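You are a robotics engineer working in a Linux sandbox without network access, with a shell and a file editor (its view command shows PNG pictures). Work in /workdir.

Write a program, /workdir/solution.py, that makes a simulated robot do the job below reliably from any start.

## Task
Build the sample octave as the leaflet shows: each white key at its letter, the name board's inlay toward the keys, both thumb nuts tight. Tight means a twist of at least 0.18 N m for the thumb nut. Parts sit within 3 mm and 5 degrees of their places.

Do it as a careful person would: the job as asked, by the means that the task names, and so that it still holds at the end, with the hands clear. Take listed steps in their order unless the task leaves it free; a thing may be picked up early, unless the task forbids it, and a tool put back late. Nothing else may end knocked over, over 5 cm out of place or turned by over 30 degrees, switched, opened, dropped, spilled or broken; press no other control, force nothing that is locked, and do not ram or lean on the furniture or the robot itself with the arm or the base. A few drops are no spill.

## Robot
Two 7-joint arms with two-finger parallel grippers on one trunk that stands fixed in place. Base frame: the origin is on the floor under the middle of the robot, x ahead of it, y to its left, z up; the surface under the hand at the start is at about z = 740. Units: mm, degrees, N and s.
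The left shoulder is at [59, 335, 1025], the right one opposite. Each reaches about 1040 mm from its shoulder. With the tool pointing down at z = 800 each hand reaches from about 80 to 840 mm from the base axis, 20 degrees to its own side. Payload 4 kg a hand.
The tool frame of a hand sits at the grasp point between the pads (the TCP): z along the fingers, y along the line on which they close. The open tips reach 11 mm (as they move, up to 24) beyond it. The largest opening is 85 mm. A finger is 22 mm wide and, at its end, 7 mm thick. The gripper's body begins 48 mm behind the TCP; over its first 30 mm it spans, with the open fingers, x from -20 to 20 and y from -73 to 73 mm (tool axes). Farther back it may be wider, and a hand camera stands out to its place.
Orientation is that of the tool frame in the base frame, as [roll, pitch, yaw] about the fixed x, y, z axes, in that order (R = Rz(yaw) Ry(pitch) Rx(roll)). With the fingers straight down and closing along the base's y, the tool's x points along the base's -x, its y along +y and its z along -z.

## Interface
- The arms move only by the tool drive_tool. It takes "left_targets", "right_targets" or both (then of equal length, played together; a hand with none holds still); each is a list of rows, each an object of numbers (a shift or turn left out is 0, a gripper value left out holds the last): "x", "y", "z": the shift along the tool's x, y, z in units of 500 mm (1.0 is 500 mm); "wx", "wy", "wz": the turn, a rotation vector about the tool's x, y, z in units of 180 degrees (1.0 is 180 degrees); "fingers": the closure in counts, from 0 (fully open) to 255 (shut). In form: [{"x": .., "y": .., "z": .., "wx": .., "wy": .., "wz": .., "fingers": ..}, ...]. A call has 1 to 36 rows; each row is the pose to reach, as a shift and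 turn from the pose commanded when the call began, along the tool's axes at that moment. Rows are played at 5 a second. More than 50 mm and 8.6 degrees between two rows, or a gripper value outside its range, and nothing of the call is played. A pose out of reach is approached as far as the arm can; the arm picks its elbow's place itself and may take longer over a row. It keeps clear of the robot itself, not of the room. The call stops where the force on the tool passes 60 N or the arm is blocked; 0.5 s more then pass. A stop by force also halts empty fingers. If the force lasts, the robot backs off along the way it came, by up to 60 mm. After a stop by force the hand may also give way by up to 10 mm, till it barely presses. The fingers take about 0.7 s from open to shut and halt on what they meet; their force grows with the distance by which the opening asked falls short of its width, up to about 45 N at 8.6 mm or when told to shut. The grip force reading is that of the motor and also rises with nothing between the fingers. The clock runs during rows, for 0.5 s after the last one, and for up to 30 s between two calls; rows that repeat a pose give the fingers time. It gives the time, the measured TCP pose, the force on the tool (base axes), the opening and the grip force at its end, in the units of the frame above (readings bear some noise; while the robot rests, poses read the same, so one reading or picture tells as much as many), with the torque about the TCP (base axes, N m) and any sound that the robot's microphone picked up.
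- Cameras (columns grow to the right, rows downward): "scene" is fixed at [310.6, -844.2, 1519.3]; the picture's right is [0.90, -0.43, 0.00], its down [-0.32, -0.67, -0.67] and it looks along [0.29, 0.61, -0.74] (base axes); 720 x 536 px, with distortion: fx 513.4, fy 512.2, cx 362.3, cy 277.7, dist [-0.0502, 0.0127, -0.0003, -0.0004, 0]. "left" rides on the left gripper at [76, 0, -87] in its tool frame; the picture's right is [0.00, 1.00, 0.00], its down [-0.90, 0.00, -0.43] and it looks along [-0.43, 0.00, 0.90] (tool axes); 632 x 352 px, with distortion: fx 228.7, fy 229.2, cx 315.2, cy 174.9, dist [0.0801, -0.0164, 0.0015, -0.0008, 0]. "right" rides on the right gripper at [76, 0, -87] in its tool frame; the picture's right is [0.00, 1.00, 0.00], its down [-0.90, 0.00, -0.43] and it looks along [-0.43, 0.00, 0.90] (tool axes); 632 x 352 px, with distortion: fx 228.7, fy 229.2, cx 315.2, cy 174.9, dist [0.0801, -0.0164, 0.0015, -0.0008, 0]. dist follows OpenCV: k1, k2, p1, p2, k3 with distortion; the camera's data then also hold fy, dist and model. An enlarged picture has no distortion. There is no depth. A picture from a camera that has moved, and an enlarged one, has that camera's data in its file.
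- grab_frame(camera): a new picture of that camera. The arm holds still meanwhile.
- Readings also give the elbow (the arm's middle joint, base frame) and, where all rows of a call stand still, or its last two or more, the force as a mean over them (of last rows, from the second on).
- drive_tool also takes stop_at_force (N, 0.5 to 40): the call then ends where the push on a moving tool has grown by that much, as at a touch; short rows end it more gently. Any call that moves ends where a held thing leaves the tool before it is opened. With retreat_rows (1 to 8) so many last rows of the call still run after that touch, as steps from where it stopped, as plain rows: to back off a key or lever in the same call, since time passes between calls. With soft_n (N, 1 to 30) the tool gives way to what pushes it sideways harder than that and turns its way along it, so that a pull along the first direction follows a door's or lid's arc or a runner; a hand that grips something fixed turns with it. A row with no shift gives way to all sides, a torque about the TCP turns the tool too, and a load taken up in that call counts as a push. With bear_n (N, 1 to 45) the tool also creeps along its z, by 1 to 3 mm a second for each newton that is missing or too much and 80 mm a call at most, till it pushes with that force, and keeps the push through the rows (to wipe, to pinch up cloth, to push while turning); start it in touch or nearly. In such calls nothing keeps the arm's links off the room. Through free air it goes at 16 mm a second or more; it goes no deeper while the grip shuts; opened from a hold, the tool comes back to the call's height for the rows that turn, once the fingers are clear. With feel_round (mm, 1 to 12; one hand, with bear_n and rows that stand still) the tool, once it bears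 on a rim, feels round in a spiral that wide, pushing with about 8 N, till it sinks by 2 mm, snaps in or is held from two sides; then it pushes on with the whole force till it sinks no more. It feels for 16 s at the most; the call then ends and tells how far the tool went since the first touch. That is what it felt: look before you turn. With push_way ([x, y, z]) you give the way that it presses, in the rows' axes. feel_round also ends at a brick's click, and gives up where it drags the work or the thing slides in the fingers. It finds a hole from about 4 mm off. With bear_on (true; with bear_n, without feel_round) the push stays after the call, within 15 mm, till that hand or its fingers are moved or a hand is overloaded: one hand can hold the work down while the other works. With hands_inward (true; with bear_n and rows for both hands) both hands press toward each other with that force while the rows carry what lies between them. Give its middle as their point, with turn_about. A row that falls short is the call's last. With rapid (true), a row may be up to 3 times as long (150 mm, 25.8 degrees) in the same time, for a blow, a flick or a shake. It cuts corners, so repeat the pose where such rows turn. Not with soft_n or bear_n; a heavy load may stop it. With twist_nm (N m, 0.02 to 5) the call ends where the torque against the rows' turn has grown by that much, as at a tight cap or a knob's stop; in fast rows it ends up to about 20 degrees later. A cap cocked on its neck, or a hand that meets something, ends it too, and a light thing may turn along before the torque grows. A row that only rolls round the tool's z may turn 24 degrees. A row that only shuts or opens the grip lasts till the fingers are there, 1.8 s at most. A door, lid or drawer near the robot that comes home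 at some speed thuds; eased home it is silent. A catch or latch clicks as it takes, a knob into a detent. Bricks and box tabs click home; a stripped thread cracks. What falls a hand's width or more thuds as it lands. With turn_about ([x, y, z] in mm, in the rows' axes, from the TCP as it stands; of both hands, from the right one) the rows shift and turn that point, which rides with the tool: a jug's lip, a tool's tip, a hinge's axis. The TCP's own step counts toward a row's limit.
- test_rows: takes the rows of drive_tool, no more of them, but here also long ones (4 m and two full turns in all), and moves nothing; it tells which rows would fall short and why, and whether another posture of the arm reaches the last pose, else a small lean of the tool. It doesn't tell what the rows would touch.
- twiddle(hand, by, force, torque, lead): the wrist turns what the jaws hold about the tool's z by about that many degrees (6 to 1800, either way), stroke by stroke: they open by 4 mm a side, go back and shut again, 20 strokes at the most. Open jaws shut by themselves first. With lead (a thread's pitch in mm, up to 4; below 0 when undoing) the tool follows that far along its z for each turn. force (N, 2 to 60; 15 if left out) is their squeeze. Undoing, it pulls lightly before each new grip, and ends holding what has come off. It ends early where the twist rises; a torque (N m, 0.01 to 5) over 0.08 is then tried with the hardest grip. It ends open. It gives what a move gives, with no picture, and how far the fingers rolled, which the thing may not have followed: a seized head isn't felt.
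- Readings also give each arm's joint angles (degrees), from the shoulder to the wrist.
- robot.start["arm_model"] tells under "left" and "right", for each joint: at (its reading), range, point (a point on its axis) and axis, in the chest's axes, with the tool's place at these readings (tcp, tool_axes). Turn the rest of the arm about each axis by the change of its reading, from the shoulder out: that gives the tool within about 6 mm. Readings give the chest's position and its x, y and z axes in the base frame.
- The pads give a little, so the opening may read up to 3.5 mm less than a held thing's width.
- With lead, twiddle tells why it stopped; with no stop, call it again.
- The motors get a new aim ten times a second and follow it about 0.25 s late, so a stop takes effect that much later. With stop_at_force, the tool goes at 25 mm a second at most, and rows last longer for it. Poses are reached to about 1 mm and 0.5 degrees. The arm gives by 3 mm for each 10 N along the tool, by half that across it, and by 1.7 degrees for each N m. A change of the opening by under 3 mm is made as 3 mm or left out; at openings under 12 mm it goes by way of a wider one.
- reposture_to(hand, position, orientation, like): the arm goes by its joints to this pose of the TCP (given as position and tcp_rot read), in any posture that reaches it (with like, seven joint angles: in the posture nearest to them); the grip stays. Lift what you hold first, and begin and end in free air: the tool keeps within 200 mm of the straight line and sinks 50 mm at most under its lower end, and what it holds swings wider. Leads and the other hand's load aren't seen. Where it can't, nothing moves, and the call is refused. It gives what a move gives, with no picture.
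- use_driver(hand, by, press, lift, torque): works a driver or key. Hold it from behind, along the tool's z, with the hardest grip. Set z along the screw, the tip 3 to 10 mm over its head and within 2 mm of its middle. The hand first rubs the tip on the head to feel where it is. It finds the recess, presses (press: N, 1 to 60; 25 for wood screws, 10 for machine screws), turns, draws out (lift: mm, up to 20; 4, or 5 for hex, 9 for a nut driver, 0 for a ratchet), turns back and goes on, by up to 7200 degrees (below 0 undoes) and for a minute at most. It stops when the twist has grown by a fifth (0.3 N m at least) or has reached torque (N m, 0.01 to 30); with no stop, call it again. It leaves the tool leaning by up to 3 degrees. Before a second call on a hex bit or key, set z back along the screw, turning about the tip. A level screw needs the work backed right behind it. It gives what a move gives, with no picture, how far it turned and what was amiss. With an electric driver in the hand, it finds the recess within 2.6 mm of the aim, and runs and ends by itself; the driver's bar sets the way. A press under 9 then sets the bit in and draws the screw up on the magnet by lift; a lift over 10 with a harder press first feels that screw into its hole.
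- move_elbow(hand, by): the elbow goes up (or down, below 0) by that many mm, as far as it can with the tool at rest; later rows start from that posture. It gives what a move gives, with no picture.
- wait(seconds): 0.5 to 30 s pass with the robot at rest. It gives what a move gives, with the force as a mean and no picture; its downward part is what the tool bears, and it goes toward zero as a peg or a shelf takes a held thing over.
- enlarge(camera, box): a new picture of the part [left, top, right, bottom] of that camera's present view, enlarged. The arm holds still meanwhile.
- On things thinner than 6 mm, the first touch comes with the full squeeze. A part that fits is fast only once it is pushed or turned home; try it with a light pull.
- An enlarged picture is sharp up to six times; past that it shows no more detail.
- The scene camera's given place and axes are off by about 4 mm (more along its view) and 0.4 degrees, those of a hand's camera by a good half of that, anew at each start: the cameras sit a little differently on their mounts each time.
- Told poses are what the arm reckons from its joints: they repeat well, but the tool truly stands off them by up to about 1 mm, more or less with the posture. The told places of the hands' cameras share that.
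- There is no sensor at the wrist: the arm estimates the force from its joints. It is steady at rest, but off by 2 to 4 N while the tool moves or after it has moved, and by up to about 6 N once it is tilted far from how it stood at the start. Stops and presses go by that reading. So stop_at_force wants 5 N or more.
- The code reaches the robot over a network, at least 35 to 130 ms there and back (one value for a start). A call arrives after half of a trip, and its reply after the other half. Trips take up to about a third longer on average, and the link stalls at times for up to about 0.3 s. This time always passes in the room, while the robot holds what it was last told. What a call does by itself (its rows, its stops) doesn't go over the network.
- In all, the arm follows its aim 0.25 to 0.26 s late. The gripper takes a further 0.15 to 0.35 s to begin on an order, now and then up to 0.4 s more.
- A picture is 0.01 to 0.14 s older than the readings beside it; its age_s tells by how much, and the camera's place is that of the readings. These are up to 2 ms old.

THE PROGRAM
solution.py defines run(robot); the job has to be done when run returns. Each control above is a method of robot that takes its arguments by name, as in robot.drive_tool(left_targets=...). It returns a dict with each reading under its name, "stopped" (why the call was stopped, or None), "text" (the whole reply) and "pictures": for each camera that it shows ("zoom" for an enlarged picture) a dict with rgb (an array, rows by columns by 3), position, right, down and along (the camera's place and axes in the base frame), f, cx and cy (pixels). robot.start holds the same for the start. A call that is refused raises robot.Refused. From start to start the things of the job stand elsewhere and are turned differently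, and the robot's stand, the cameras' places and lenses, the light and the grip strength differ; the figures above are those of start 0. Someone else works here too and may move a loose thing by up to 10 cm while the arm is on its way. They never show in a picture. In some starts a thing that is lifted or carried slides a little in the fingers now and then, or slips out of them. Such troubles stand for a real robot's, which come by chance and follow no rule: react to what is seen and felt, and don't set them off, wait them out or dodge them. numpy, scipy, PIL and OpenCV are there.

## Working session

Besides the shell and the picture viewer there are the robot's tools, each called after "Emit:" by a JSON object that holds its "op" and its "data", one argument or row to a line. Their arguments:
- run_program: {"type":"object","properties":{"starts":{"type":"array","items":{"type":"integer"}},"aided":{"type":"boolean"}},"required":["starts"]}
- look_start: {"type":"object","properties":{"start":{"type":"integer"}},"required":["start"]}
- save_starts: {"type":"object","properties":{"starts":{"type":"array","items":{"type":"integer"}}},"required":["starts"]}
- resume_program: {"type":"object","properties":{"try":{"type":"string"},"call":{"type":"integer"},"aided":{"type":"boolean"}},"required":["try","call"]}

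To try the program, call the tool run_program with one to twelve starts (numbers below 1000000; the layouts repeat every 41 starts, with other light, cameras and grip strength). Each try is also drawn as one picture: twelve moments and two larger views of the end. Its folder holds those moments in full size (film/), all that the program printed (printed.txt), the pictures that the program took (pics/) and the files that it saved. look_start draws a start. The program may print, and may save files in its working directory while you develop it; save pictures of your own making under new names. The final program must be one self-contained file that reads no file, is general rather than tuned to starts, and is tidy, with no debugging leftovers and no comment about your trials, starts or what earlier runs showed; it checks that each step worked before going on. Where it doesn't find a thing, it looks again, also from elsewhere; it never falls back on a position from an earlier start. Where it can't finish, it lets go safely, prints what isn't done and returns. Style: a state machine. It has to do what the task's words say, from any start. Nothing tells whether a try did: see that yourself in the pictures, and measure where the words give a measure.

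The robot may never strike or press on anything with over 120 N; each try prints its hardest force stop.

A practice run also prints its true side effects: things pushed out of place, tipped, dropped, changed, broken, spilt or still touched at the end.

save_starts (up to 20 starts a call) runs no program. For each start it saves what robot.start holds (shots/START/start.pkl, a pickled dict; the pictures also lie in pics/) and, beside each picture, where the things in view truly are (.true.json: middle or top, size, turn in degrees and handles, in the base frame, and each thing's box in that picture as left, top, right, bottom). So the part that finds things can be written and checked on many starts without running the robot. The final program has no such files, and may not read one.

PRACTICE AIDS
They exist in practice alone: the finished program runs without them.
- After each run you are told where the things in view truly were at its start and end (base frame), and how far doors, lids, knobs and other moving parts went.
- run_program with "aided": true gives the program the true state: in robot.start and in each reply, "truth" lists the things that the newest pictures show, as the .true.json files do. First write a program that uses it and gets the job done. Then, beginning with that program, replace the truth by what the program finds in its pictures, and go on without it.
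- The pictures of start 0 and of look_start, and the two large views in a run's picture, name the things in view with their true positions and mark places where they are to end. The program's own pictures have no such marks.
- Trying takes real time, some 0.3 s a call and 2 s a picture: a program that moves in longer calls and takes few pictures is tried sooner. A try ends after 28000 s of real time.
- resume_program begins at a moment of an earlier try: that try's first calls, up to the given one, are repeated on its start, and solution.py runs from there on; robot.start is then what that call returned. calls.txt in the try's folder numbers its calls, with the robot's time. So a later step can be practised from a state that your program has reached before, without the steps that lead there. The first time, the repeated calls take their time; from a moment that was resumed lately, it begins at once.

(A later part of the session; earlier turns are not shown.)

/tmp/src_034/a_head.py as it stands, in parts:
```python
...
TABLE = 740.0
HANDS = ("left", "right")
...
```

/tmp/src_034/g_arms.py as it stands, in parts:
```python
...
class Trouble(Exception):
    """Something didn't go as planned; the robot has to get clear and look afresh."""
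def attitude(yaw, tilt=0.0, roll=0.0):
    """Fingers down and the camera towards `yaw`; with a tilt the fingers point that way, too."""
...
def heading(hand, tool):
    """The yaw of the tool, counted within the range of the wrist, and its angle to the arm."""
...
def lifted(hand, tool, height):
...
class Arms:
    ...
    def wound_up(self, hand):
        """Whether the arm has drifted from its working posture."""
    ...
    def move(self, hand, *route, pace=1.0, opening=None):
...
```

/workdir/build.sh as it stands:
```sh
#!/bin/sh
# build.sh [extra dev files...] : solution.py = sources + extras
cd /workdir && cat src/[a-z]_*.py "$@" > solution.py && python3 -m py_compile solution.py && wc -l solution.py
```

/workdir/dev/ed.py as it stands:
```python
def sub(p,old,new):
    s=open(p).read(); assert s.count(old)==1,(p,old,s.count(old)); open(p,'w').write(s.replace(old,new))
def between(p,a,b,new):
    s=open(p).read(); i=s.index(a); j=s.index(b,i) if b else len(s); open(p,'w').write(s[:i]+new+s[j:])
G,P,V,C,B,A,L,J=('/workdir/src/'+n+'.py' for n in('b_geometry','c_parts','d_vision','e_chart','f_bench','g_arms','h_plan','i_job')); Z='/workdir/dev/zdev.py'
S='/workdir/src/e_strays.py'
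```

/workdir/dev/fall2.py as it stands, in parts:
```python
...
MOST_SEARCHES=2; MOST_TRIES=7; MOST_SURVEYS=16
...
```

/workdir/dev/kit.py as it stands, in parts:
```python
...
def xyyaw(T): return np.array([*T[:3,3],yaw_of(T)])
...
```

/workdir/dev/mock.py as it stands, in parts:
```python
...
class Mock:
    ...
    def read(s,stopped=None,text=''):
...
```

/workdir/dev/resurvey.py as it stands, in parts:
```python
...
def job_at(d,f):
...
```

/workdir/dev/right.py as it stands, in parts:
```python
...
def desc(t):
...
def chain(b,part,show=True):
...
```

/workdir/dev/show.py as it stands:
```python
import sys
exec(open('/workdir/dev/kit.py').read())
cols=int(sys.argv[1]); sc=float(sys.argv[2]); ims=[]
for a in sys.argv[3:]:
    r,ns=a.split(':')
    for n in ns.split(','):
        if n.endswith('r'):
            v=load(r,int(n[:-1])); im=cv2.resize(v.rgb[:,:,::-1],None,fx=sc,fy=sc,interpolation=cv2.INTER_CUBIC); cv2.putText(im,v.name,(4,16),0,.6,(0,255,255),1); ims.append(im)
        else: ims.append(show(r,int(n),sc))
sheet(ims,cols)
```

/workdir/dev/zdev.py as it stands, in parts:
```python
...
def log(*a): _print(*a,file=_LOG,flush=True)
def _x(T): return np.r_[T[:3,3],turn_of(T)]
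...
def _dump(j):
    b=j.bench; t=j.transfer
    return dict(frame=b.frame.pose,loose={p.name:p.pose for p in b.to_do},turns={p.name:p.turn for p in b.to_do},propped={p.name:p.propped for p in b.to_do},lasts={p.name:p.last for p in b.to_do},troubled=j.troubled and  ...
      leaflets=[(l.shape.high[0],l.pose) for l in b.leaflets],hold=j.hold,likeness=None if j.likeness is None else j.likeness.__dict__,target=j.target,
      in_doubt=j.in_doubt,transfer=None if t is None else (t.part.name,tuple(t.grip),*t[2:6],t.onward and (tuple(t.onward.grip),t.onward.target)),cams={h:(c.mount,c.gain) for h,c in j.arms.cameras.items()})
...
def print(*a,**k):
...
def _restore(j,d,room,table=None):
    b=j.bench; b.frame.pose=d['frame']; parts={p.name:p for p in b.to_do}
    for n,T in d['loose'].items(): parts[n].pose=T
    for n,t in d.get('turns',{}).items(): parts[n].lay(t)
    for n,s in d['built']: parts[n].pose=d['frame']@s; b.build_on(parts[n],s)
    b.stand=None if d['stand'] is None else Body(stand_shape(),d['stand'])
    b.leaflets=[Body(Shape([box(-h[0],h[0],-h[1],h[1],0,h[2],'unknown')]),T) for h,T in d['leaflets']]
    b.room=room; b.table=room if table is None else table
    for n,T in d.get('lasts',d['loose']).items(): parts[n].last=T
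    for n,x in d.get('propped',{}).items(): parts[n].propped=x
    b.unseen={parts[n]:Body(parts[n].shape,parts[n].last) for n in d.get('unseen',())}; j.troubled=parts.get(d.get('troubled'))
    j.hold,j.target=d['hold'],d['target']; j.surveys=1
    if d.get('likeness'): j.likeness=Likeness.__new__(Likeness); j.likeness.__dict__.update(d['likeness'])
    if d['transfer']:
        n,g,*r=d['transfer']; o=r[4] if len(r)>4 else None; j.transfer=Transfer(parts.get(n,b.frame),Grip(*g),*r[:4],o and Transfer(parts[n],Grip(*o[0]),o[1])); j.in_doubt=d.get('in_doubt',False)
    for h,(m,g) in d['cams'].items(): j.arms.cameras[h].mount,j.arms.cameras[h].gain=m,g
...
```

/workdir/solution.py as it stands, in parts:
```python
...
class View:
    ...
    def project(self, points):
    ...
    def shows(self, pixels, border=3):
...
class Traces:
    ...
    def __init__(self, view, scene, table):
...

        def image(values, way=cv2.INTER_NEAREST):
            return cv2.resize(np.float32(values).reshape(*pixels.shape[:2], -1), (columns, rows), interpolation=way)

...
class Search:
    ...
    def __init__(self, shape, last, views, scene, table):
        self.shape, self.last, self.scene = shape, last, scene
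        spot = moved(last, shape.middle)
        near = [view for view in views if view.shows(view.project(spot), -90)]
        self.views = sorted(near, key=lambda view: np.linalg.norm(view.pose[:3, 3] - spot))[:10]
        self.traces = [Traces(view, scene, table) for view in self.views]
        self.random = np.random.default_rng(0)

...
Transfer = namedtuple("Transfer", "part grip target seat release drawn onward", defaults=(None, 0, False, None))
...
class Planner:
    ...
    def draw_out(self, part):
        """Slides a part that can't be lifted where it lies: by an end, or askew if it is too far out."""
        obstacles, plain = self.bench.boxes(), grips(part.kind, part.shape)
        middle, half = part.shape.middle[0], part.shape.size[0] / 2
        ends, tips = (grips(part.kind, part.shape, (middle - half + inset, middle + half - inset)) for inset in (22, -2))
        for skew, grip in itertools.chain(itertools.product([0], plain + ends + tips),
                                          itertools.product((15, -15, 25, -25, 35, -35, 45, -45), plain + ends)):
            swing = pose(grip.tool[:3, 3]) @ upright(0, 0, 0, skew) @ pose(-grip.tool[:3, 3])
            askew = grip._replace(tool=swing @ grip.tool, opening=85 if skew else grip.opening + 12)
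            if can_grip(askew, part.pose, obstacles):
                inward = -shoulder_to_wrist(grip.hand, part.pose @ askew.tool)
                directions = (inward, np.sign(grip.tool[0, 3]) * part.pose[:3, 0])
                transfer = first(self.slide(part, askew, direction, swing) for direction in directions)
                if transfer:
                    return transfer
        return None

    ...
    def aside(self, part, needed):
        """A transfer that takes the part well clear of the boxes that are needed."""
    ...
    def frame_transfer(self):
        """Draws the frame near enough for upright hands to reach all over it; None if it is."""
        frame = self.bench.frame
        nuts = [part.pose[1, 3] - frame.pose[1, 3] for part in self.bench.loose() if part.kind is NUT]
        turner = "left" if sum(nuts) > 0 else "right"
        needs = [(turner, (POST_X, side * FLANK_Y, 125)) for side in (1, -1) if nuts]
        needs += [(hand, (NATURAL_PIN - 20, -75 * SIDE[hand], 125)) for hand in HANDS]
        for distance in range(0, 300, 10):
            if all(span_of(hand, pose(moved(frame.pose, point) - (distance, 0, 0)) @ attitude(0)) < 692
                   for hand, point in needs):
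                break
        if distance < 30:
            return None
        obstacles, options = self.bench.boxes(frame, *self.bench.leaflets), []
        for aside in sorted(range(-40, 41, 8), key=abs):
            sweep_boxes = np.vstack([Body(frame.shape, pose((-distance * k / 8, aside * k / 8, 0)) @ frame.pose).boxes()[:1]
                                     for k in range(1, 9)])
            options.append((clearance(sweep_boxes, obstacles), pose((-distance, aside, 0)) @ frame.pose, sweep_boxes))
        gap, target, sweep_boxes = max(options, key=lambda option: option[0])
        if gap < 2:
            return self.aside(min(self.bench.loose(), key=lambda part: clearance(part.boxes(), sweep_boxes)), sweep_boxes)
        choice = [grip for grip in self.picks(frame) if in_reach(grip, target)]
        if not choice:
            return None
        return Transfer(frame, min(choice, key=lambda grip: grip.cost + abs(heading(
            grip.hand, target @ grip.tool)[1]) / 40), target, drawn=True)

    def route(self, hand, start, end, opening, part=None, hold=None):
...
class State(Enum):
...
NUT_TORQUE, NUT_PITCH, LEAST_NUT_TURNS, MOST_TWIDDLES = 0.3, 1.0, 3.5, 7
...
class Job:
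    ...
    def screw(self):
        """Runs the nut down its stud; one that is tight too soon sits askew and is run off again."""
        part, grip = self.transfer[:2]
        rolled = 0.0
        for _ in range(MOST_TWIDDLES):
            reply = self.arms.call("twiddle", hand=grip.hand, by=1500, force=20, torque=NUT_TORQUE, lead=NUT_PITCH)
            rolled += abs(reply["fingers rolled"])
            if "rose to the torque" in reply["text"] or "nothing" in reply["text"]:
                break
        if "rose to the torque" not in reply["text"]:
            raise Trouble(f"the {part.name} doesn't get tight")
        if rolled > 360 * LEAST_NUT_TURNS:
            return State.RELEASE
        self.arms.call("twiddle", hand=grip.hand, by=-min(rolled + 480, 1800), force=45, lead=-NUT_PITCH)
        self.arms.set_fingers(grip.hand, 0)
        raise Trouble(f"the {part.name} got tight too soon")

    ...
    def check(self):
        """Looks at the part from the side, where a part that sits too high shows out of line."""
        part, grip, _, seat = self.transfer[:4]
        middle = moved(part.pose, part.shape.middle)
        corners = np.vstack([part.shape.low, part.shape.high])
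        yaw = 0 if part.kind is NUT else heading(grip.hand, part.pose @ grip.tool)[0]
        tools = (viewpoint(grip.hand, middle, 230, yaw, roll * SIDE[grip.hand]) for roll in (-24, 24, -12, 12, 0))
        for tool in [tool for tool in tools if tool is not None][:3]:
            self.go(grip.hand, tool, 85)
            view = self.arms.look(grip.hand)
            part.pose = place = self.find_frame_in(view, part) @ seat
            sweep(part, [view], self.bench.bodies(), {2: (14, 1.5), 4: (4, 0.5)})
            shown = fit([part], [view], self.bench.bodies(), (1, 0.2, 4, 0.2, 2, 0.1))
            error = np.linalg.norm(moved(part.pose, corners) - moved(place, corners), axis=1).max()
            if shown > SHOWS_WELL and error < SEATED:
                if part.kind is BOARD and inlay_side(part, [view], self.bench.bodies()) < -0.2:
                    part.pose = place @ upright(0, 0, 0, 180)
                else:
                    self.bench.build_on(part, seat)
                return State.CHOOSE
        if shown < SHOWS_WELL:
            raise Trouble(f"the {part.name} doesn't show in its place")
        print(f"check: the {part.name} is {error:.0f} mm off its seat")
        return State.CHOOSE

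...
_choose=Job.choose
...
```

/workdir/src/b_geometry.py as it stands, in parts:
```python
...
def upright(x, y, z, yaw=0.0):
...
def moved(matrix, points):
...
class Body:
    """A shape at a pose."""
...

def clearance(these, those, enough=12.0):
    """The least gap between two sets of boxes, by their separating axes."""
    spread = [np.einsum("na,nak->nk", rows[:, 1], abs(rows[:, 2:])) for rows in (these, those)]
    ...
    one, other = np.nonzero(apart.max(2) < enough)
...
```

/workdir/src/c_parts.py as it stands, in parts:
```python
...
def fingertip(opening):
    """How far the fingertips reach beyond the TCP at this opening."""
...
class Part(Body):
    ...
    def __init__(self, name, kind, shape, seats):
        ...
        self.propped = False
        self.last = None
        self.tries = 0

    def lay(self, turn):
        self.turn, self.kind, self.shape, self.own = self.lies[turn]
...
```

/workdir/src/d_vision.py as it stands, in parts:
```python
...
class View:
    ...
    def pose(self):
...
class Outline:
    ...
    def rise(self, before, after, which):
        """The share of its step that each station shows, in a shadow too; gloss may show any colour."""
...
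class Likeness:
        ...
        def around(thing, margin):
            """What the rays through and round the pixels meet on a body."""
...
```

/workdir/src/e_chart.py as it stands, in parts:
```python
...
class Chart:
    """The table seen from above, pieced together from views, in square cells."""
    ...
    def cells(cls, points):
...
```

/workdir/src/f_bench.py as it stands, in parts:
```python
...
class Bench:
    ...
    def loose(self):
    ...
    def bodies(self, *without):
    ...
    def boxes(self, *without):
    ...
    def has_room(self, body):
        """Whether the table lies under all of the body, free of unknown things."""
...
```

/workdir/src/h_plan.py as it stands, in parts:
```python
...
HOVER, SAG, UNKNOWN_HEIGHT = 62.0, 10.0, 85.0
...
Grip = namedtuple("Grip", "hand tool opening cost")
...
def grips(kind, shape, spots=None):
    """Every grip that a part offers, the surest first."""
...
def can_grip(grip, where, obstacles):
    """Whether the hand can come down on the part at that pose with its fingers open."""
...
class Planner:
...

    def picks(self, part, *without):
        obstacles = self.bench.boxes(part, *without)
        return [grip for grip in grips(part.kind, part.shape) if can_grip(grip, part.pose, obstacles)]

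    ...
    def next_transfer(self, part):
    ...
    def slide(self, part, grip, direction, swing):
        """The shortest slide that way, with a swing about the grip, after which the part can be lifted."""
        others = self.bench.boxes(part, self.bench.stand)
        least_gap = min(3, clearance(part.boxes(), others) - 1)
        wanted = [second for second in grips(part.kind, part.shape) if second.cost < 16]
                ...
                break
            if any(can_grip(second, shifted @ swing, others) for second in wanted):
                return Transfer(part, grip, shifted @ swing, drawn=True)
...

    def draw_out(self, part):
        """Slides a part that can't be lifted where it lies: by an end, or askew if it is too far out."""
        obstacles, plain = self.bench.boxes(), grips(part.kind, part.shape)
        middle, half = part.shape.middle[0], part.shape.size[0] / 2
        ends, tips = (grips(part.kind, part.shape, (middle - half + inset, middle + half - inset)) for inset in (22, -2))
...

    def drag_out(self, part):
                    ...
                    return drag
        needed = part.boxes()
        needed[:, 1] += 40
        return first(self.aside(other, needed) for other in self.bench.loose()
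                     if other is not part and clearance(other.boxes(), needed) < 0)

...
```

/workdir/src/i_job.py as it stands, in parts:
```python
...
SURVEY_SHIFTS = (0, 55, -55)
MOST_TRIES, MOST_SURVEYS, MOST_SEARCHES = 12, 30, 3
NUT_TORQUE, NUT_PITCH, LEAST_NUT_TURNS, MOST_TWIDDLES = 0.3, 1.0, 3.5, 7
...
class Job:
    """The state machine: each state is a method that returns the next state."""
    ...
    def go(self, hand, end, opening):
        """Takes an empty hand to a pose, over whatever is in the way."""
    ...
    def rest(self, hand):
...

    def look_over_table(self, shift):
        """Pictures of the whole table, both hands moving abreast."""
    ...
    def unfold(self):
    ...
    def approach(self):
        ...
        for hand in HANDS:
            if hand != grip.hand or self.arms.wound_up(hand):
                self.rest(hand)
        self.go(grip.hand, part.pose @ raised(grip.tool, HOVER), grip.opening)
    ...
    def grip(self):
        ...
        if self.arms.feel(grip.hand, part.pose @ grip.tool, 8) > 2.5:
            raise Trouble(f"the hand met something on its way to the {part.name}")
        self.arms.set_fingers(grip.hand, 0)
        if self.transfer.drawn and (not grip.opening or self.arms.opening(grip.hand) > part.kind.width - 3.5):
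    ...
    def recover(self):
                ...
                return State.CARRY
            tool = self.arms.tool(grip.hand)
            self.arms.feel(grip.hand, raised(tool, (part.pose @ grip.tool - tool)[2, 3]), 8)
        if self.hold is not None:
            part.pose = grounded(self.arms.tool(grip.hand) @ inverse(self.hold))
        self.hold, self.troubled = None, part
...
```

```bash
cd /workdir && grep -B22 -A12 "row 1 steps farther" runs/036_start131/log.txt | sed 's/  */ /g' | cut -c1-230 | head -60; echo; grep -A12 "== key B" runs/036_start125/log.txt | sed 's/  */ /g' | cut -c1-200 | sed -n 14,26p; python3 dev/show.py 3 1.0 036_start125:120,120r,153r
```

```text
== right thumb nut right at [ 724.82 -501.83 -3.32] grip [ 2.2 10.6 24. ] z [-0. -0.74 -0.67] flip True cost 16.0 to [ 724.82 -501.83 -3.32] table 0 cpu 0.6 turn 180 right [-22.4 -2.2 24.6] [ 0.67 0. -0.74] to [ 700. -400. 86.68]
approach call 739 t=1328 pic 339
 fit v340 3 q 1.00 [-1.25 -0.02 -0. -0. 0. 0.16]
 fit v340 3 q 1.00 [ 0.74 0.05 -0. -0. 0. 0.17]
grip call 742 t=1365 pic 340
 feel from [ 2.09 0.58 63.9 ] [ 1.64 0.2 -1.11] to [-0.11 0.18 0.1 ] [-0.26 0. -0.04] F [2.7 2.9 1.9] w 40.7
 fit v341 3 q 0.82 [ 1.86 -0.99 -0. -0. 0. 0.11]
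 fit v341 3 q 0.87 [-0.16 1.02 -0. -0. 0. 0.03]
 hold [ 1.93 -1.26 -0.5 0. -0.2 -1.81] w 25.2 J [10.3, 78.1, 16.6, 39.3, 31.7, 76.0, -111.9]
lift call 745 t=1371 pic 341
 like v342 155 q 0.88 slid [ 0. 0. -0.]
carry call 748 t=1373 pic 342
tumble call 749 t=1375 pic 342
carry call 749 t=1375 pic 342
aim call 750 t=1380 pic 342
lower call 752 t=1381 pic 343
 feel from [-0.35 0.06 11.43] [ 0.04 -0.14 -0.14] to [0.25 0.16 2.33] [ 0.34 -0.12 0.31] F [-0.1 1.5 2.3] w 25.2
release call 753 t=1383 pic 343
choose call 755 t=1386 pic 343
== right thumb nut right at [ 700. -400. 86.68] grip [ 9.8 0. 25.25] z [-0.64 0. -0.77] flip False cost 14.3 to [ 700. -400. 86.68] table 0 cpu 0.1 turn 90 right [-11.25 0. 23.3 ] [ 0.77 0. -0.64] to [ 700. -400. 86.68]
approach call 755 t=1386 pic 343
 off 756 right 14 [16.48 9.85 -0.32] [26.24 0.43 29.29] F [0.7, 0.5, 1.7] J [-17.5, 78.8, -19.5, 21.9, 0.2, 117.4, -27.3]
 TROUBLE drive_tool was refused: row 1 steps farther than a row can; nothing moved
approach: drive_tool was refused: row 1 steps farther than a row can; nothing moved
recover call 756 t=1389 pic 343
 off 758 right 11 [ 13.73 -4.31 -99. ] [ 0.17 1.09 -0.19] F [2.3, 0.9, 2.1] J [-16.8, 75.3, -13.4, 23.9, -5.2, 117.5, -26.2]
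 TROUBLE the right arm fell short
recover: the right arm fell short
GAVE UP right thumb nut
choose call 758 t=1391 pic 343
== bass key block left at [458.93 383.02 1.36] grip [22. 0. 73.17] z [ 0. 0. -1.] flip False cost 2.0 to [427.34 38.13 2.35] seat 0 cpu 0.3
approach call 758 t=1391 pic 343
 fit v344 6 q 0.88 [ 0.55 0.39 -0. 0. -0. -0.89]
 fit v344 6 q 0.88 [-1.45 0.4 -0. -0. -0. 0.1 ]
grip call 761 t=1398 pic 344
 feel from [-0.16 -0.5 61.84] [-0. 0.1 0.16] to [-0.66 0.8 0.04] [-0. 0.1 0.16] F [ 2. -1.3 0.9] w 50.4

--
== key B right at [ 537.87 -267.16 3.24] grip [-42. 0. 28.5] z [ 0. 0. -1.] flip False cost 2.0 to [523.83 6.01 151.23] table 0 cpu 0.2 turn 90 left [40. 0. 28.71] [ 0. 0. -1.] to [540. 80. 180.]
approach call 277 t=440 pic 119
 fit v120 6 q 0.97 [-0.58 -1.68 -0. 0. -0. -0.6 ]
 fit v120 6 q 0.97 [-0.59 0.31 -0. 0. -0. 0.4 ]
grip call 280 t=475 pic 120
 call 281 drive_tool stopped in row 14 (right hand): the force on the tool changed by as much as was asked; the
 feel from [-0.62 -0.1 62.2 ] [ 0. 0.1 -0.36] to [0.08 0.2 4.3 ] [0.1 0. 0.04] F [-1.3 -1.2 1.4] w 39.2
 TROUBLE the hand met something on its way to the key B
grip: the hand met something on its way to the key B
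recover call 281 t=479 pic 120
survey call 284 t=486 pic 120
 stray [329. 22. 30.] last [ 537. -269. 3.] score 0.81 [ 537.3 -255.8 745.8 89.7 2.1 2.3]
```

View /tmp/m.png

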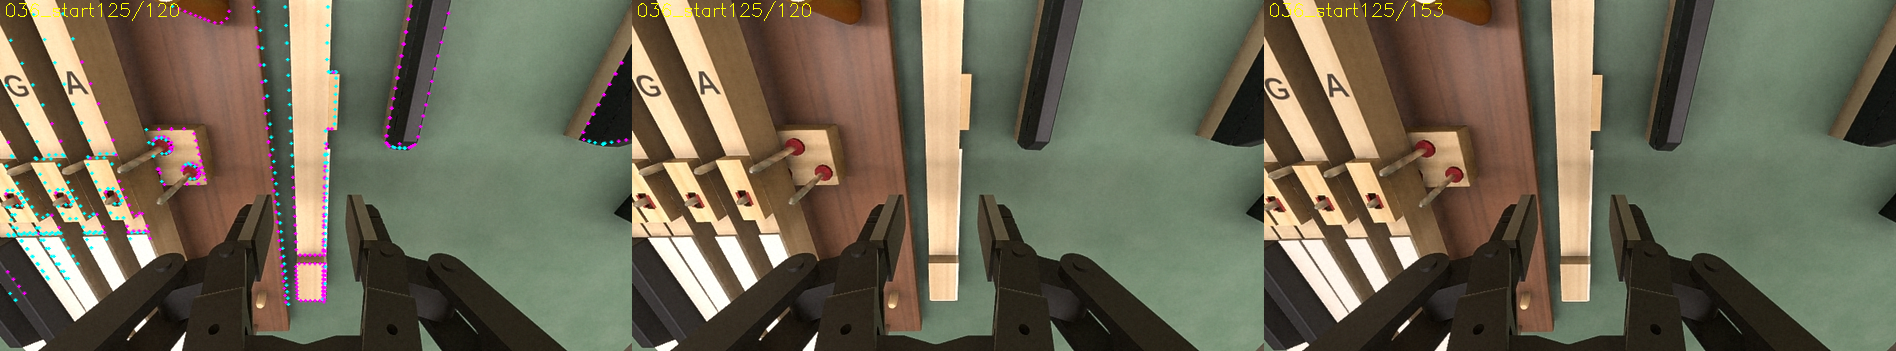

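```bash
cd /workdir && python3 - <<'EOF'
exec(open('dev/ed.py').read())
sub(P,'''        self.last = None
        self.tries = 0
''','''        self.last = None
        self.tries = 0
        self.bumps = 0
''')
sub(L,'''    def picks(self, part, *without):
        obstacles = self.bench.boxes(part, *without)
''','''    def around(self, part, *without):
        """The boxes that a hand must miss at the part; they grow each time that it bumps into something."""
        return grown(self.bench.boxes(part, *without), min(2.5 * part.bumps, 7.5))

    def picks(self, part, *without):
        obstacles = self.around(part, *without)
''')
sub(L,'''        others = self.bench.boxes(part, self.bench.stand)
        least_gap''','''        others, around = self.bench.boxes(part, self.bench.stand), self.around(part, self.bench.stand)
        least_gap''')
sub(L,'can_grip(second, shifted @ swing, others)','can_grip(second, shifted @ swing, around)')
sub(L,'''        obstacles, plain = self.bench.boxes(), grips(part.kind, part.shape)
''','''        obstacles, plain = np.vstack([self.around(part), part.boxes()]), grips(part.kind, part.shape)
''')
sub(L,'''        needed = part.boxes()
        needed[:, 1] += 40
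''','''        needed = grown(part.boxes(), 40)
''')
sub(G,'''def clearance(''','''def grown(boxes, margin):
    return boxes + margin * np.eye(5)[:, 1:2]


def clearance(''')
sub(J,'''> 2.5:
            raise Trouble(f"the hand met''','''> 2.5:
            part.bumps += 1
            raise Trouble(f"the hand met''')
sub(J,'MOST_TRIES, MOST_SURVEYS, MOST_SEARCHES = 12, 30, 3','MOST_TRIES, MOST_SURVEYS, MOST_SEARCHES = 20, 30, 3')
sub(J,'''            if hand != grip.hand or self.arms.wound_up(hand):
''','''            if hand != grip.hand or self.arms.wound_up(hand) or self.arms.tool(hand)[2, 2] > -0.8:
''')
sub(J,'''        tool = self.arms.tool(grip.hand)
        self.arms.move(grip.hand, *(lifted(grip.hand, tool, height) for height in (HOVER, 2 * HOVER)), pace=0.4)
        self.rest(grip.hand)
''','''        self.rise(grip.hand)
        self.rest(grip.hand)
''')
sub(J,'''    def look_over_table(''','''    def rise(self, hand):
        """Lifts an empty hand off its work; where the wrist can't follow, it stands the hand up as well."""
        tool = self.arms.tool(hand)
        try:
            self.arms.move(hand, *(lifted(hand, tool, height) for height in (HOVER, 2 * HOVER)), pace=0.4)
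        except Trouble:
            standing = pose(tool[:3, 3]) @ attitude(heading(hand, tool)[0], 10)
            self.arms.move(hand, lifted(hand, standing, 2 * HOVER), pace=0.4)

    def look_over_table(''')
sub(Z,"propped={p.name:p.propped for p in b.to_do},","propped={p.name:p.propped for p in b.to_do},bumps={p.name:p.bumps for p in b.to_do},")
sub(Z,"    for n,x in d.get('propped',{}).items(): parts[n].propped=x\n","    for n,x in d.get('propped',{}).items(): parts[n].propped=x\n    for n,x in d.get('bumps',{}).items(): parts[n].bumps=x\n")
EOF
cat > /tmp/t.py <<'EOF'
import sys; sys.argv=sys.argv[:1]
exec(open('/workdir/dev/resurvey.py').read())
for bumps in (1,2,3):
    d='/workdir/runs/036_start125'; j=job_at(d,d+'/st0277_choose.pkl'); p=j.bench.to_do[0]; p.bumps=bumps
    print(bumps,p.name); chain(j.bench,p)
EOF
python3 /tmp/t.py | sed 's/  */ /g' | cut -c1-200
cat > dev/esc.py <<'EOF'
def run(robot):
    j=Job(robot); _J[0]=j; A=j.arms; j.unfold(); h='right'
    j.bench.frame.pose=upright(343,-67,TABLE,2)
    for z in (905,):
        a=pose((700,-400,z))@attitude(-93,-42); b=pose((700,-400,z))@attitude(87,-40)
        A.move(h,a); log('J',A.reading['right_joint angles'])
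        try: A.move(h,b)
        except Trouble as e: log('trouble',e,A.reading['right_joint angles'],_x(A.tool(h)))
        j.rise(h); log('risen',A.reading['right_joint angles'],A.tool(h)[:3,2:].T)
        j.rest(h); log('rest',A.reading['right_joint angles'])
        A.move(h,a); j.rest(h); j.go(h,b,40); log('b',A.reading['right_joint angles']); j.rest(h)
EOF
./build.sh dev/zdev.py dev/esc.py
```

```text
1 key B
 key B/90 right spot [154. 0. 25.] z [ 0.28 0.02 -0.96] op 51 -> ('drawn', array([ 488., -274., 740., 3.])) 1.6s
 key B/90 right spot [40. 0. 24.] z [ 0. 0. -1.] op 30 -> ('', array([524., 6., 948., 180.])) | left spot [-42. 0. 29.] z [ 0. 0. -1.] -> [460. 80. 740. 180.] 0.4s
 key B/0 right spot [-42. 0. 29.] z [ 0. 0. -1.] op 26 -> seat 1.6s
2 key B
 sharp 3/0 right spot [-62. 0. 50.] z [-0. -0. -1.] op 25 -> ('', array([ 660., -360., 740., 0.])) 9.6s
 NONE 9.4s
3 key B
 sharp 3/0 right spot [-62. 0. 50.] z [-0. -0. -1.] op 25 -> ('', array([ 660., -360., 740., 0.])) 8.3s
 NONE 5.3s
2285 solution.py
```

Emit:
{"op": "run_program", "data": {
  "starts": [131],
  "aided": true
}}

```text
start 131: the program ran to its end; ended at 50 s after 13 calls; force stops 0; side effects: none; picture: runs/037_start131/film.png
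truly, at the start (base frame, mm): sample key frame middle [637.0, -59.0, 783.0], turned -87.0 degrees; natural key middle [646.0, 204.0, 755.0], turned -90.0 degrees; sharp key middle [626.0, 159.0, 759.0], turned -87.0 degrees; natural key middle [570.0, -235.0, 755.0], turned -92.0 degrees; sharp key middle [666.0, -282.0, 759.0], turned -90.0 degrees; natural key middle [716.0, -466.0, 755.0], turned -87.0 degrees; natural key middle [647.0, -365.0, 755.0], turned -88.0 degrees; sharp key middle [666.0, 242.0, 759.0], turned -90.0 degrees; natural key middle [652.0, 105.0, 755.0], turned -90.0 degrees; sharp key middle [644.0, -421.0, 759.0], turned -90.0 degrees; natural key middle [789.0, 282.0, 755.0], turned 89.0 degrees; sharp key middle [715.0, 321.0, 759.0], turned -91.0 degrees; natural key middle [649.0, -319.0, 755.0], turned -90.0 degrees; bass key block middle [459.0, 383.0, 784.0], turned -89.0 degrees; treble key block middle [543.0, -529.0, 784.0], turned -87.0 degrees; key slip middle [600.0, 431.0, 757.0], turned 1.0 degrees
truly, at the end (base frame, mm): sample key frame middle [637.0, -59.0, 783.0], turned -87.0 degrees; natural key middle [646.0, 204.0, 755.0], turned -90.0 degrees; sharp key middle [626.0, 159.0, 759.0], turned -87.0 degrees; natural key middle [570.0, -235.0, 755.0], turned -92.0 degrees; sharp key middle [666.0, -282.0, 759.0], turned -90.0 degrees; natural key middle [716.0, -466.0, 755.0], turned -87.0 degrees; natural key middle [647.0, -365.0, 755.0], turned -88.0 degrees; sharp key middle [666.0, 242.0, 759.0], turned -90.0 degrees; natural key middle [652.0, 105.0, 755.0], turned -90.0 degrees; sharp key middle [644.0, -421.0, 759.0], turned -90.0 degrees; natural key middle [789.0, 282.0, 755.0], turned 89.0 degrees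; sharp key middle [715.0, 321.0, 759.0], turned -91.0 degrees; natural key middle [649.0, -319.0, 755.0], turned -90.0 degrees; bass key block middle [459.0, 383.0, 784.0], turned -89.0 degrees; treble key block middle [543.0, -529.0, 784.0], turned -87.0 degrees; key slip middle [600.0, 431.0, 757.0], turned 1.0 degrees
```

```bash
cd /workdir && cat runs/037_start131/log.txt | sed 's/  */ /g' | cut -c1-220; cat > /tmp/t.py <<'EOF'
import sys; sys.argv=sys.argv[:1]
exec(open('/workdir/dev/resurvey.py').read())
d='/workdir/runs/036_start125'; j=job_at(d,d+'/st0277_choose.pkl'); p=j.bench.to_do[0]; p.bumps=2; pl=j.planner; b=j.bench
print([(q.name,xyyaw(q.pose).round()) for q in b.loose()])
t=pl.next_transfer(p); t.part.pose=t.target
obstacles, spot = b.boxes(), p.shape.middle[:2]
top = pose((*spot, p.shape.top(spot) + 2))
presses = [Grip(hand, top @ attitude(yaw, tilt) @ pose((0, 0, -fingertip(0) - tilt / 5)), 0, 0) for tilt in (0, 10, 20) for yaw in (0, 180, 90, -90) for hand in HANDS]
ok=[x for x in presses if can_grip(x,p.pose,obstacles)]; print(len(ok))
for yaw in (90, -90, 60, -60, 120, -120, 0, 180):
    dr=pl.slide(p,ok[0],(p.pose @ upright(0, 0, 0, yaw))[:3, 0], np.eye(4)); print(yaw,desc(dr),dr and b.has_room(Body(p.shape,dr.target)))
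print(b.has_room(p))
im=cv2.cvtColor(b.room*255,cv2.COLOR_GRAY2BGR)
for q in b.bodies():
    for s in q.shape.solids: cv2.polylines(im,[np.int32(Chart.cells(moved(q.pose,s.lower)[:,:2])[:,::-1])],True,(0,0,255))
cv2.imwrite('/tmp/m.png',im[::-1,::-1][100:600,150:950])
EOF
python3 /tmp/t.py | sed 's/  */ /g' | cut -c1-600
```

```text
unfold call 0 t=0 pic 0
J [-17.5, 65.2, 22.8, 38.4, -57.7, 100.0, -60.8]
 off 4 right 13 [34.76 17.96 0.78] [34.71 0.41 38.81] F [0.1, 2.0, 2.8] J [-20.1, 71.2, -22.0, 25.0, -5.7, 117.5, -41.4]
trouble drive_tool was refused: row 1 steps farther than a row can; nothing moved [-20.1, 71.2, -22.0, 25.0, -5.7, 117.5, -41.4] [ 604.9 -374.7 906.6 -141.71 61.4 52.44]
 off 5 right 11 [ 23.05 -7.04 -108.5 ] [0.5 0.81 0.21] F [-0.4, 2.6, 3.5] J [-20.9, 69.6, -24.7, 25.9, -3.9, 117.3, -42.8]
risen [-10.8, 29.5, -17.0, 72.1, 16.3, 73.6, -54.5] [[ 0.12 -0.12 -0.99]
 [ 604.5 -374.9 1031.1 ]]
rest [-7.2, 15.1, 27.4, 94.2, -13.7, 64.7, 38.5]
b [18.3, 59.9, 20.0, 48.9, 22.5, 80.8, 74.9]
[('key B', array([ 538., -267., 740., 3.])), ('sharp 3', array([ 662., -329., 740., 0.])), ('sharp 4', array([ 671., -466., 740., 0.])), ('sharp 5', array([698., 184., 740., -0.])), ('stop rail', array([ 565., -634., 740., -180.])), ('left thumb nut', array([ 759., -550., 740., -4.])), ('right thumb nut', array([ 692., -570., 740., -6.])), ('bass key block', array([566., 351., 740., -3.])), ('treble key block', array([ 545., -572., 740., -8.])), ('key slip', array([815., 397., 740., 177.])), ('name board', array([ 765., 341., 748., -180.]))]
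10
90 NONE None
-90 key B/90 right spot [-13. -3. 39.] z [ 0. 0. -1.] op 0 -> ('drawn', array([ 539., -292., 740., 3.])) False
60 NONE None
-60 key B/90 right spot [-13. -3. 39.] z [ 0. 0. -1.] op 0 -> ('drawn', array([ 552., -288., 740., 3.])) False
120 NONE None
-120 key B/90 right spot [-13. -3. 39.] z [ 0. 0. -1.] op 0 -> ('drawn', array([ 527., -289., 740., 3.])) False
0 NONE None
180 NONE None
False
```

View /tmp/m.png

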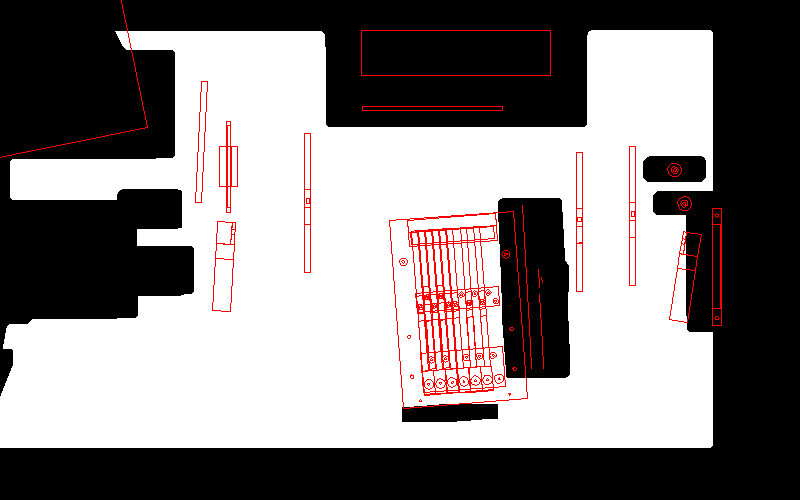

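```bash
cd /workdir && ./build.sh && awk 'length>120{print FILENAME": "FNR": "length": "$0}' src/*.py; python3 -m pyflakes solution.py 2>&1 | head; grep -n "#" solution.py | grep -v "# ----" | cut -c1-150; python3 - <<'EOF'
import ast,re
s=open('/workdir/solution.py').read(); t=ast.parse(s)
names=set()
for n in ast.walk(t):
    if isinstance(n,(ast.FunctionDef,ast.ClassDef)): names.add(n.name)
for n in t.body:
    if isinstance(n,ast.Assign):
        for x in ast.walk(n.targets[0]):
            if isinstance(x,ast.Name): names.add(x.id)
for n in ast.walk(t):
    if isinstance(n,ast.Attribute) and isinstance(n.ctx,ast.Store): names.add(n.attr)
print('used once:',[n for n in names if len(re.findall(r'\b'+n+r'\b',s))<2])
EOF
```

```text
2168 solution.py
src/h_plan.py: 31: 126:     for (rank, x), (shallow, (level, most_tilt)) in itertools.product(enumerate(spots or kind.spots), enumerate(kind.levels)):
src/h_plan.py: 221: 121:         ends, tips = (grips(part.kind, part.shape, (middle - half + inset, middle + half - inset)) for inset in (22, -2))
src/h_plan.py: 270: 124:             sweep_boxes = np.vstack([Body(frame.shape, pose((-distance * k / 8, aside * k / 8, 0)) @ frame.pose).boxes()[:1]
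src/h_plan.py: 275: 122:             return self.aside(min(self.bench.loose(), key=lambda part: clearance(part.boxes(), sweep_boxes)), sweep_boxes)
python3.13: No module named pyflakes
187:# The frame's x runs from the key fronts to the back, its y to the left, its z up from the table.
188:# A loose part's x runs along it, the jaws close along its y, and its z starts at its underside.
341:# spots: where to grip along the part. levels: the heights that the fingertips may reach down to,
342:# each with the most tilt at which the pads still hold it. Both come in the order of preference.
343:# give: how far keys may yield to a finger.
355:# The turns that a fall may leave a part in, each with the width and the spots of a grip on it.
356:# Long parts roll about their length; the nut turns about its y.
365:# own: the pose of the upright part's axes in those of the lie.
990:# A part that has fallen onto other things may lie at any height and angle.
993:# The rounds of the search: blur in pixels, tries from each pose, poses kept, points tested.
1133:BERTH = 40.0  # to either side of unknown things, whose thin parts may not show
1457:# tool: the pose of the TCP in the part's axes. seat: the target in the frame's axes, or None
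1458:# for a place on the table. release: how far above the target the fingers have to let go.
1459:# drawn: whether the part slides there on the table. onward: for a fallen part, whose target is
1460:# in the air, the transfer from there to the table, in the axes of its better lie.
used once: ['hand_over', 'tumble', 'calibrate', 'lift', 'approach', 'screw', 'carry', 'thread', 'recover', 'draw']
```

```bash
cd /workdir && python3 - <<'EOF'
exec(open('dev/ed.py').read())
sub(L,'''    for (rank, x), (shallow, (level, most_tilt)) in itertools.product(enumerate(spots or kind.spots), enumerate(kind.levels)):
''','''    places = itertools.product(enumerate(spots or kind.spots), enumerate(kind.levels))
    for (rank, x), (shallow, (level, most_tilt)) in places:
''')
sub(L,'''        middle, half = part.shape.middle[0], part.shape.size[0] / 2
        ends, tips = (grips(part.kind, part.shape, (middle - half + inset, middle + half - inset)) for inset in (22, -2))
''','''        front, back = part.shape.low[:, 0].min(), part.shape.high[:, 0].max()
        ends, tips = (grips(part.kind, part.shape, (front + inset, back - inset)) for inset in (22, -2))
''')
between(L,'        for aside in sorted(range(-40','        choice = [grip for grip in self.picks(frame)','''        for sideways in sorted(range(-40, 41, 8), key=abs):
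            stages = [pose(np.array([-distance, sideways, 0]) * k / 8) @ frame.pose for k in range(1, 9)]
            track = np.vstack([Body(frame.shape, stage).boxes()[:1] for stage in stages])
            options.append((clearance(track, obstacles), stages[-1], track))
        gap, target, track = max(options, key=lambda option: option[0])
        if gap < 2:
            return self.aside(min(self.bench.loose(), key=lambda part: clearance(part.boxes(), track)), track)
''')
sub(L,'''        return Transfer(frame, min(choice, key=lambda grip: grip.cost + abs(heading(
            grip.hand, target @ grip.tool)[1]) / 40), target, drawn=True)
''','''        best = min(choice, key=lambda grip: grip.cost + abs(heading(grip.hand, target @ grip.tool)[1]) / 40)
        return Transfer(frame, best, target, drawn=True)
''')
sub(S,'''        near = [view for view in views if view.shows(view.project(spot), -90)]
        self.views = sorted(near, key=lambda view: np.linalg.norm(view.pose[:3, 3] - spot))[:10]
''','''        near = [view for view in views if view.shows(view.project(spot), -90)] or views
        self.views = sorted(near, key=lambda view: np.linalg.norm(view.pose[:3, 3] - spot))[:10]
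''')
sub(J,'''        corners = np.vstack([part.shape.low, part.shape.high])
        yaw = 0 if''','''        corners, shown = np.vstack([part.shape.low, part.shape.high]), 0.0
        yaw = 0 if''')
sub(J,'''        if rolled > 360 * LEAST_NUT_TURNS:
            return State.RELEASE
''','''        if rolled > 360 * LEAST_NUT_TURNS:
            print(f"The {part.name} is tight at {NUT_TORQUE} N m, after {rolled / 360:.1f} turns.")
            return State.RELEASE
''')
EOF
./build.sh && awk 'length>120{print FILENAME": "FNR": "length}' src/*.py; cp -r src /tmp/src_038; cat > /tmp/t.py <<'EOF'
import sys; sys.argv=sys.argv[:1]
exec(open('/workdir/dev/resurvey.py').read())
for d in ('036_start125','036_start127','034_start126'):
    d='/workdir/runs/'+d; f=sorted(glob.glob(d+'/st*_choose.pkl'))[0]; j=job_at(d,f); print(desc(j.planner.frame_transfer()), open(d+'/log.txt').read().split('== frame')[1][:160].split('to ')[1])
d='/workdir/runs/036_start125'; j=job_at(d,d+'/st0277_choose.pkl'); p=j.bench.to_do[0]; p.bumps=1; chain(j.bench,p)
EOF
python3 /tmp/t.py | sed 's/  */ /g' | cut -c1-200; python3 - <<'EOF'
import symtable,builtins
s=open('/workdir/solution.py').read(); top=symtable.symtable(s,'s','exec'); g={x.get_name() for x in top.get_symbols() if x.is_assigned() or x.is_imported() or x.is_namespace()}
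def walk(t):
    for x in t.get_symbols():
        if x.is_global() and x.is_referenced() and x.get_name() not in g and not hasattr(builtins,x.get_name()): print('undefined',t.get_name(),x.get_name())
        if t.get_type()=='function' and x.is_local() and x.get_name() in g: print('shadows',t.get_name(),x.get_name())
    for c in t.get_children(): walk(c)
walk(top)
EOF
```

```text
2170 solution.py
frame/0 right spot [189. 0. 41.] z [ 0. -0. -1.] op 52 -> ('drawn', array([ 308., -131., 740., 4.])) [ 308.01 -130.8 4.37] table 0 cpu 0.2
approach call 5
frame/0 right spot [189. 0. 41.] z [ 0. 0. -1.] op 52 -> ('drawn', array([ 264., -155., 740., 0.])) [ 264.27 -155.19 0.07] table 0 cpu 0.2
approach call 5
frame/0 right spot [189. 0. 41.] z [ 0. 0. -1.] op 52 -> ('drawn', array([ 315., -116., 740., 0.])) [ 314.63 -116.21 0.38] table 0 cpu 0.1
approach call 5
 key B/90 right spot [154. 0. 25.] z [ 0.28 0.02 -0.96] op 51 -> ('drawn', array([ 488., -274., 740., 3.])) 1.0s
 key B/90 right spot [40. 0. 24.] z [ 0. 0. -1.] op 30 -> ('', array([524., 6., 948., 180.])) | left spot [-42. 0. 29.] z [ 0. 0. -1.] -> [460. 80. 740. 180.] 0.2s
 key B/0 right spot [-42. 0. 29.] z [ 0. 0. -1.] op 26 -> seat 1.0s
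shadows pose turn
undefined top self
undefined top spot
shadows hand_shape width
shadows lies turn
shadows lies width
shadows lay turn
shadows lay_as turn
shadows __init__ width
shadows candidates turn
shadows leaflets width
shadows image way
shadows find_alike turn
shadows tool turn
shadows fittings turn
```

```bash
cd /workdir && python3 - <<'EOF'
exec(open('dev/ed.py').read())
sub(S,'def image(values, way=cv2.INTER_NEAREST)','def image(values, mode=cv2.INTER_NEAREST)')
sub(S,'interpolation=way)','interpolation=mode)')
EOF
./build.sh && rm -rf /tmp/src_038 && cp -r src /tmp/src_038 && cp solution.py /tmp/solution_038.py && grep -c "log(\|_pk\|RESUME" solution.py; tail -4 solution.py
```

```text
2170 solution.py
7


def run(robot):
    Job(robot).run()
```

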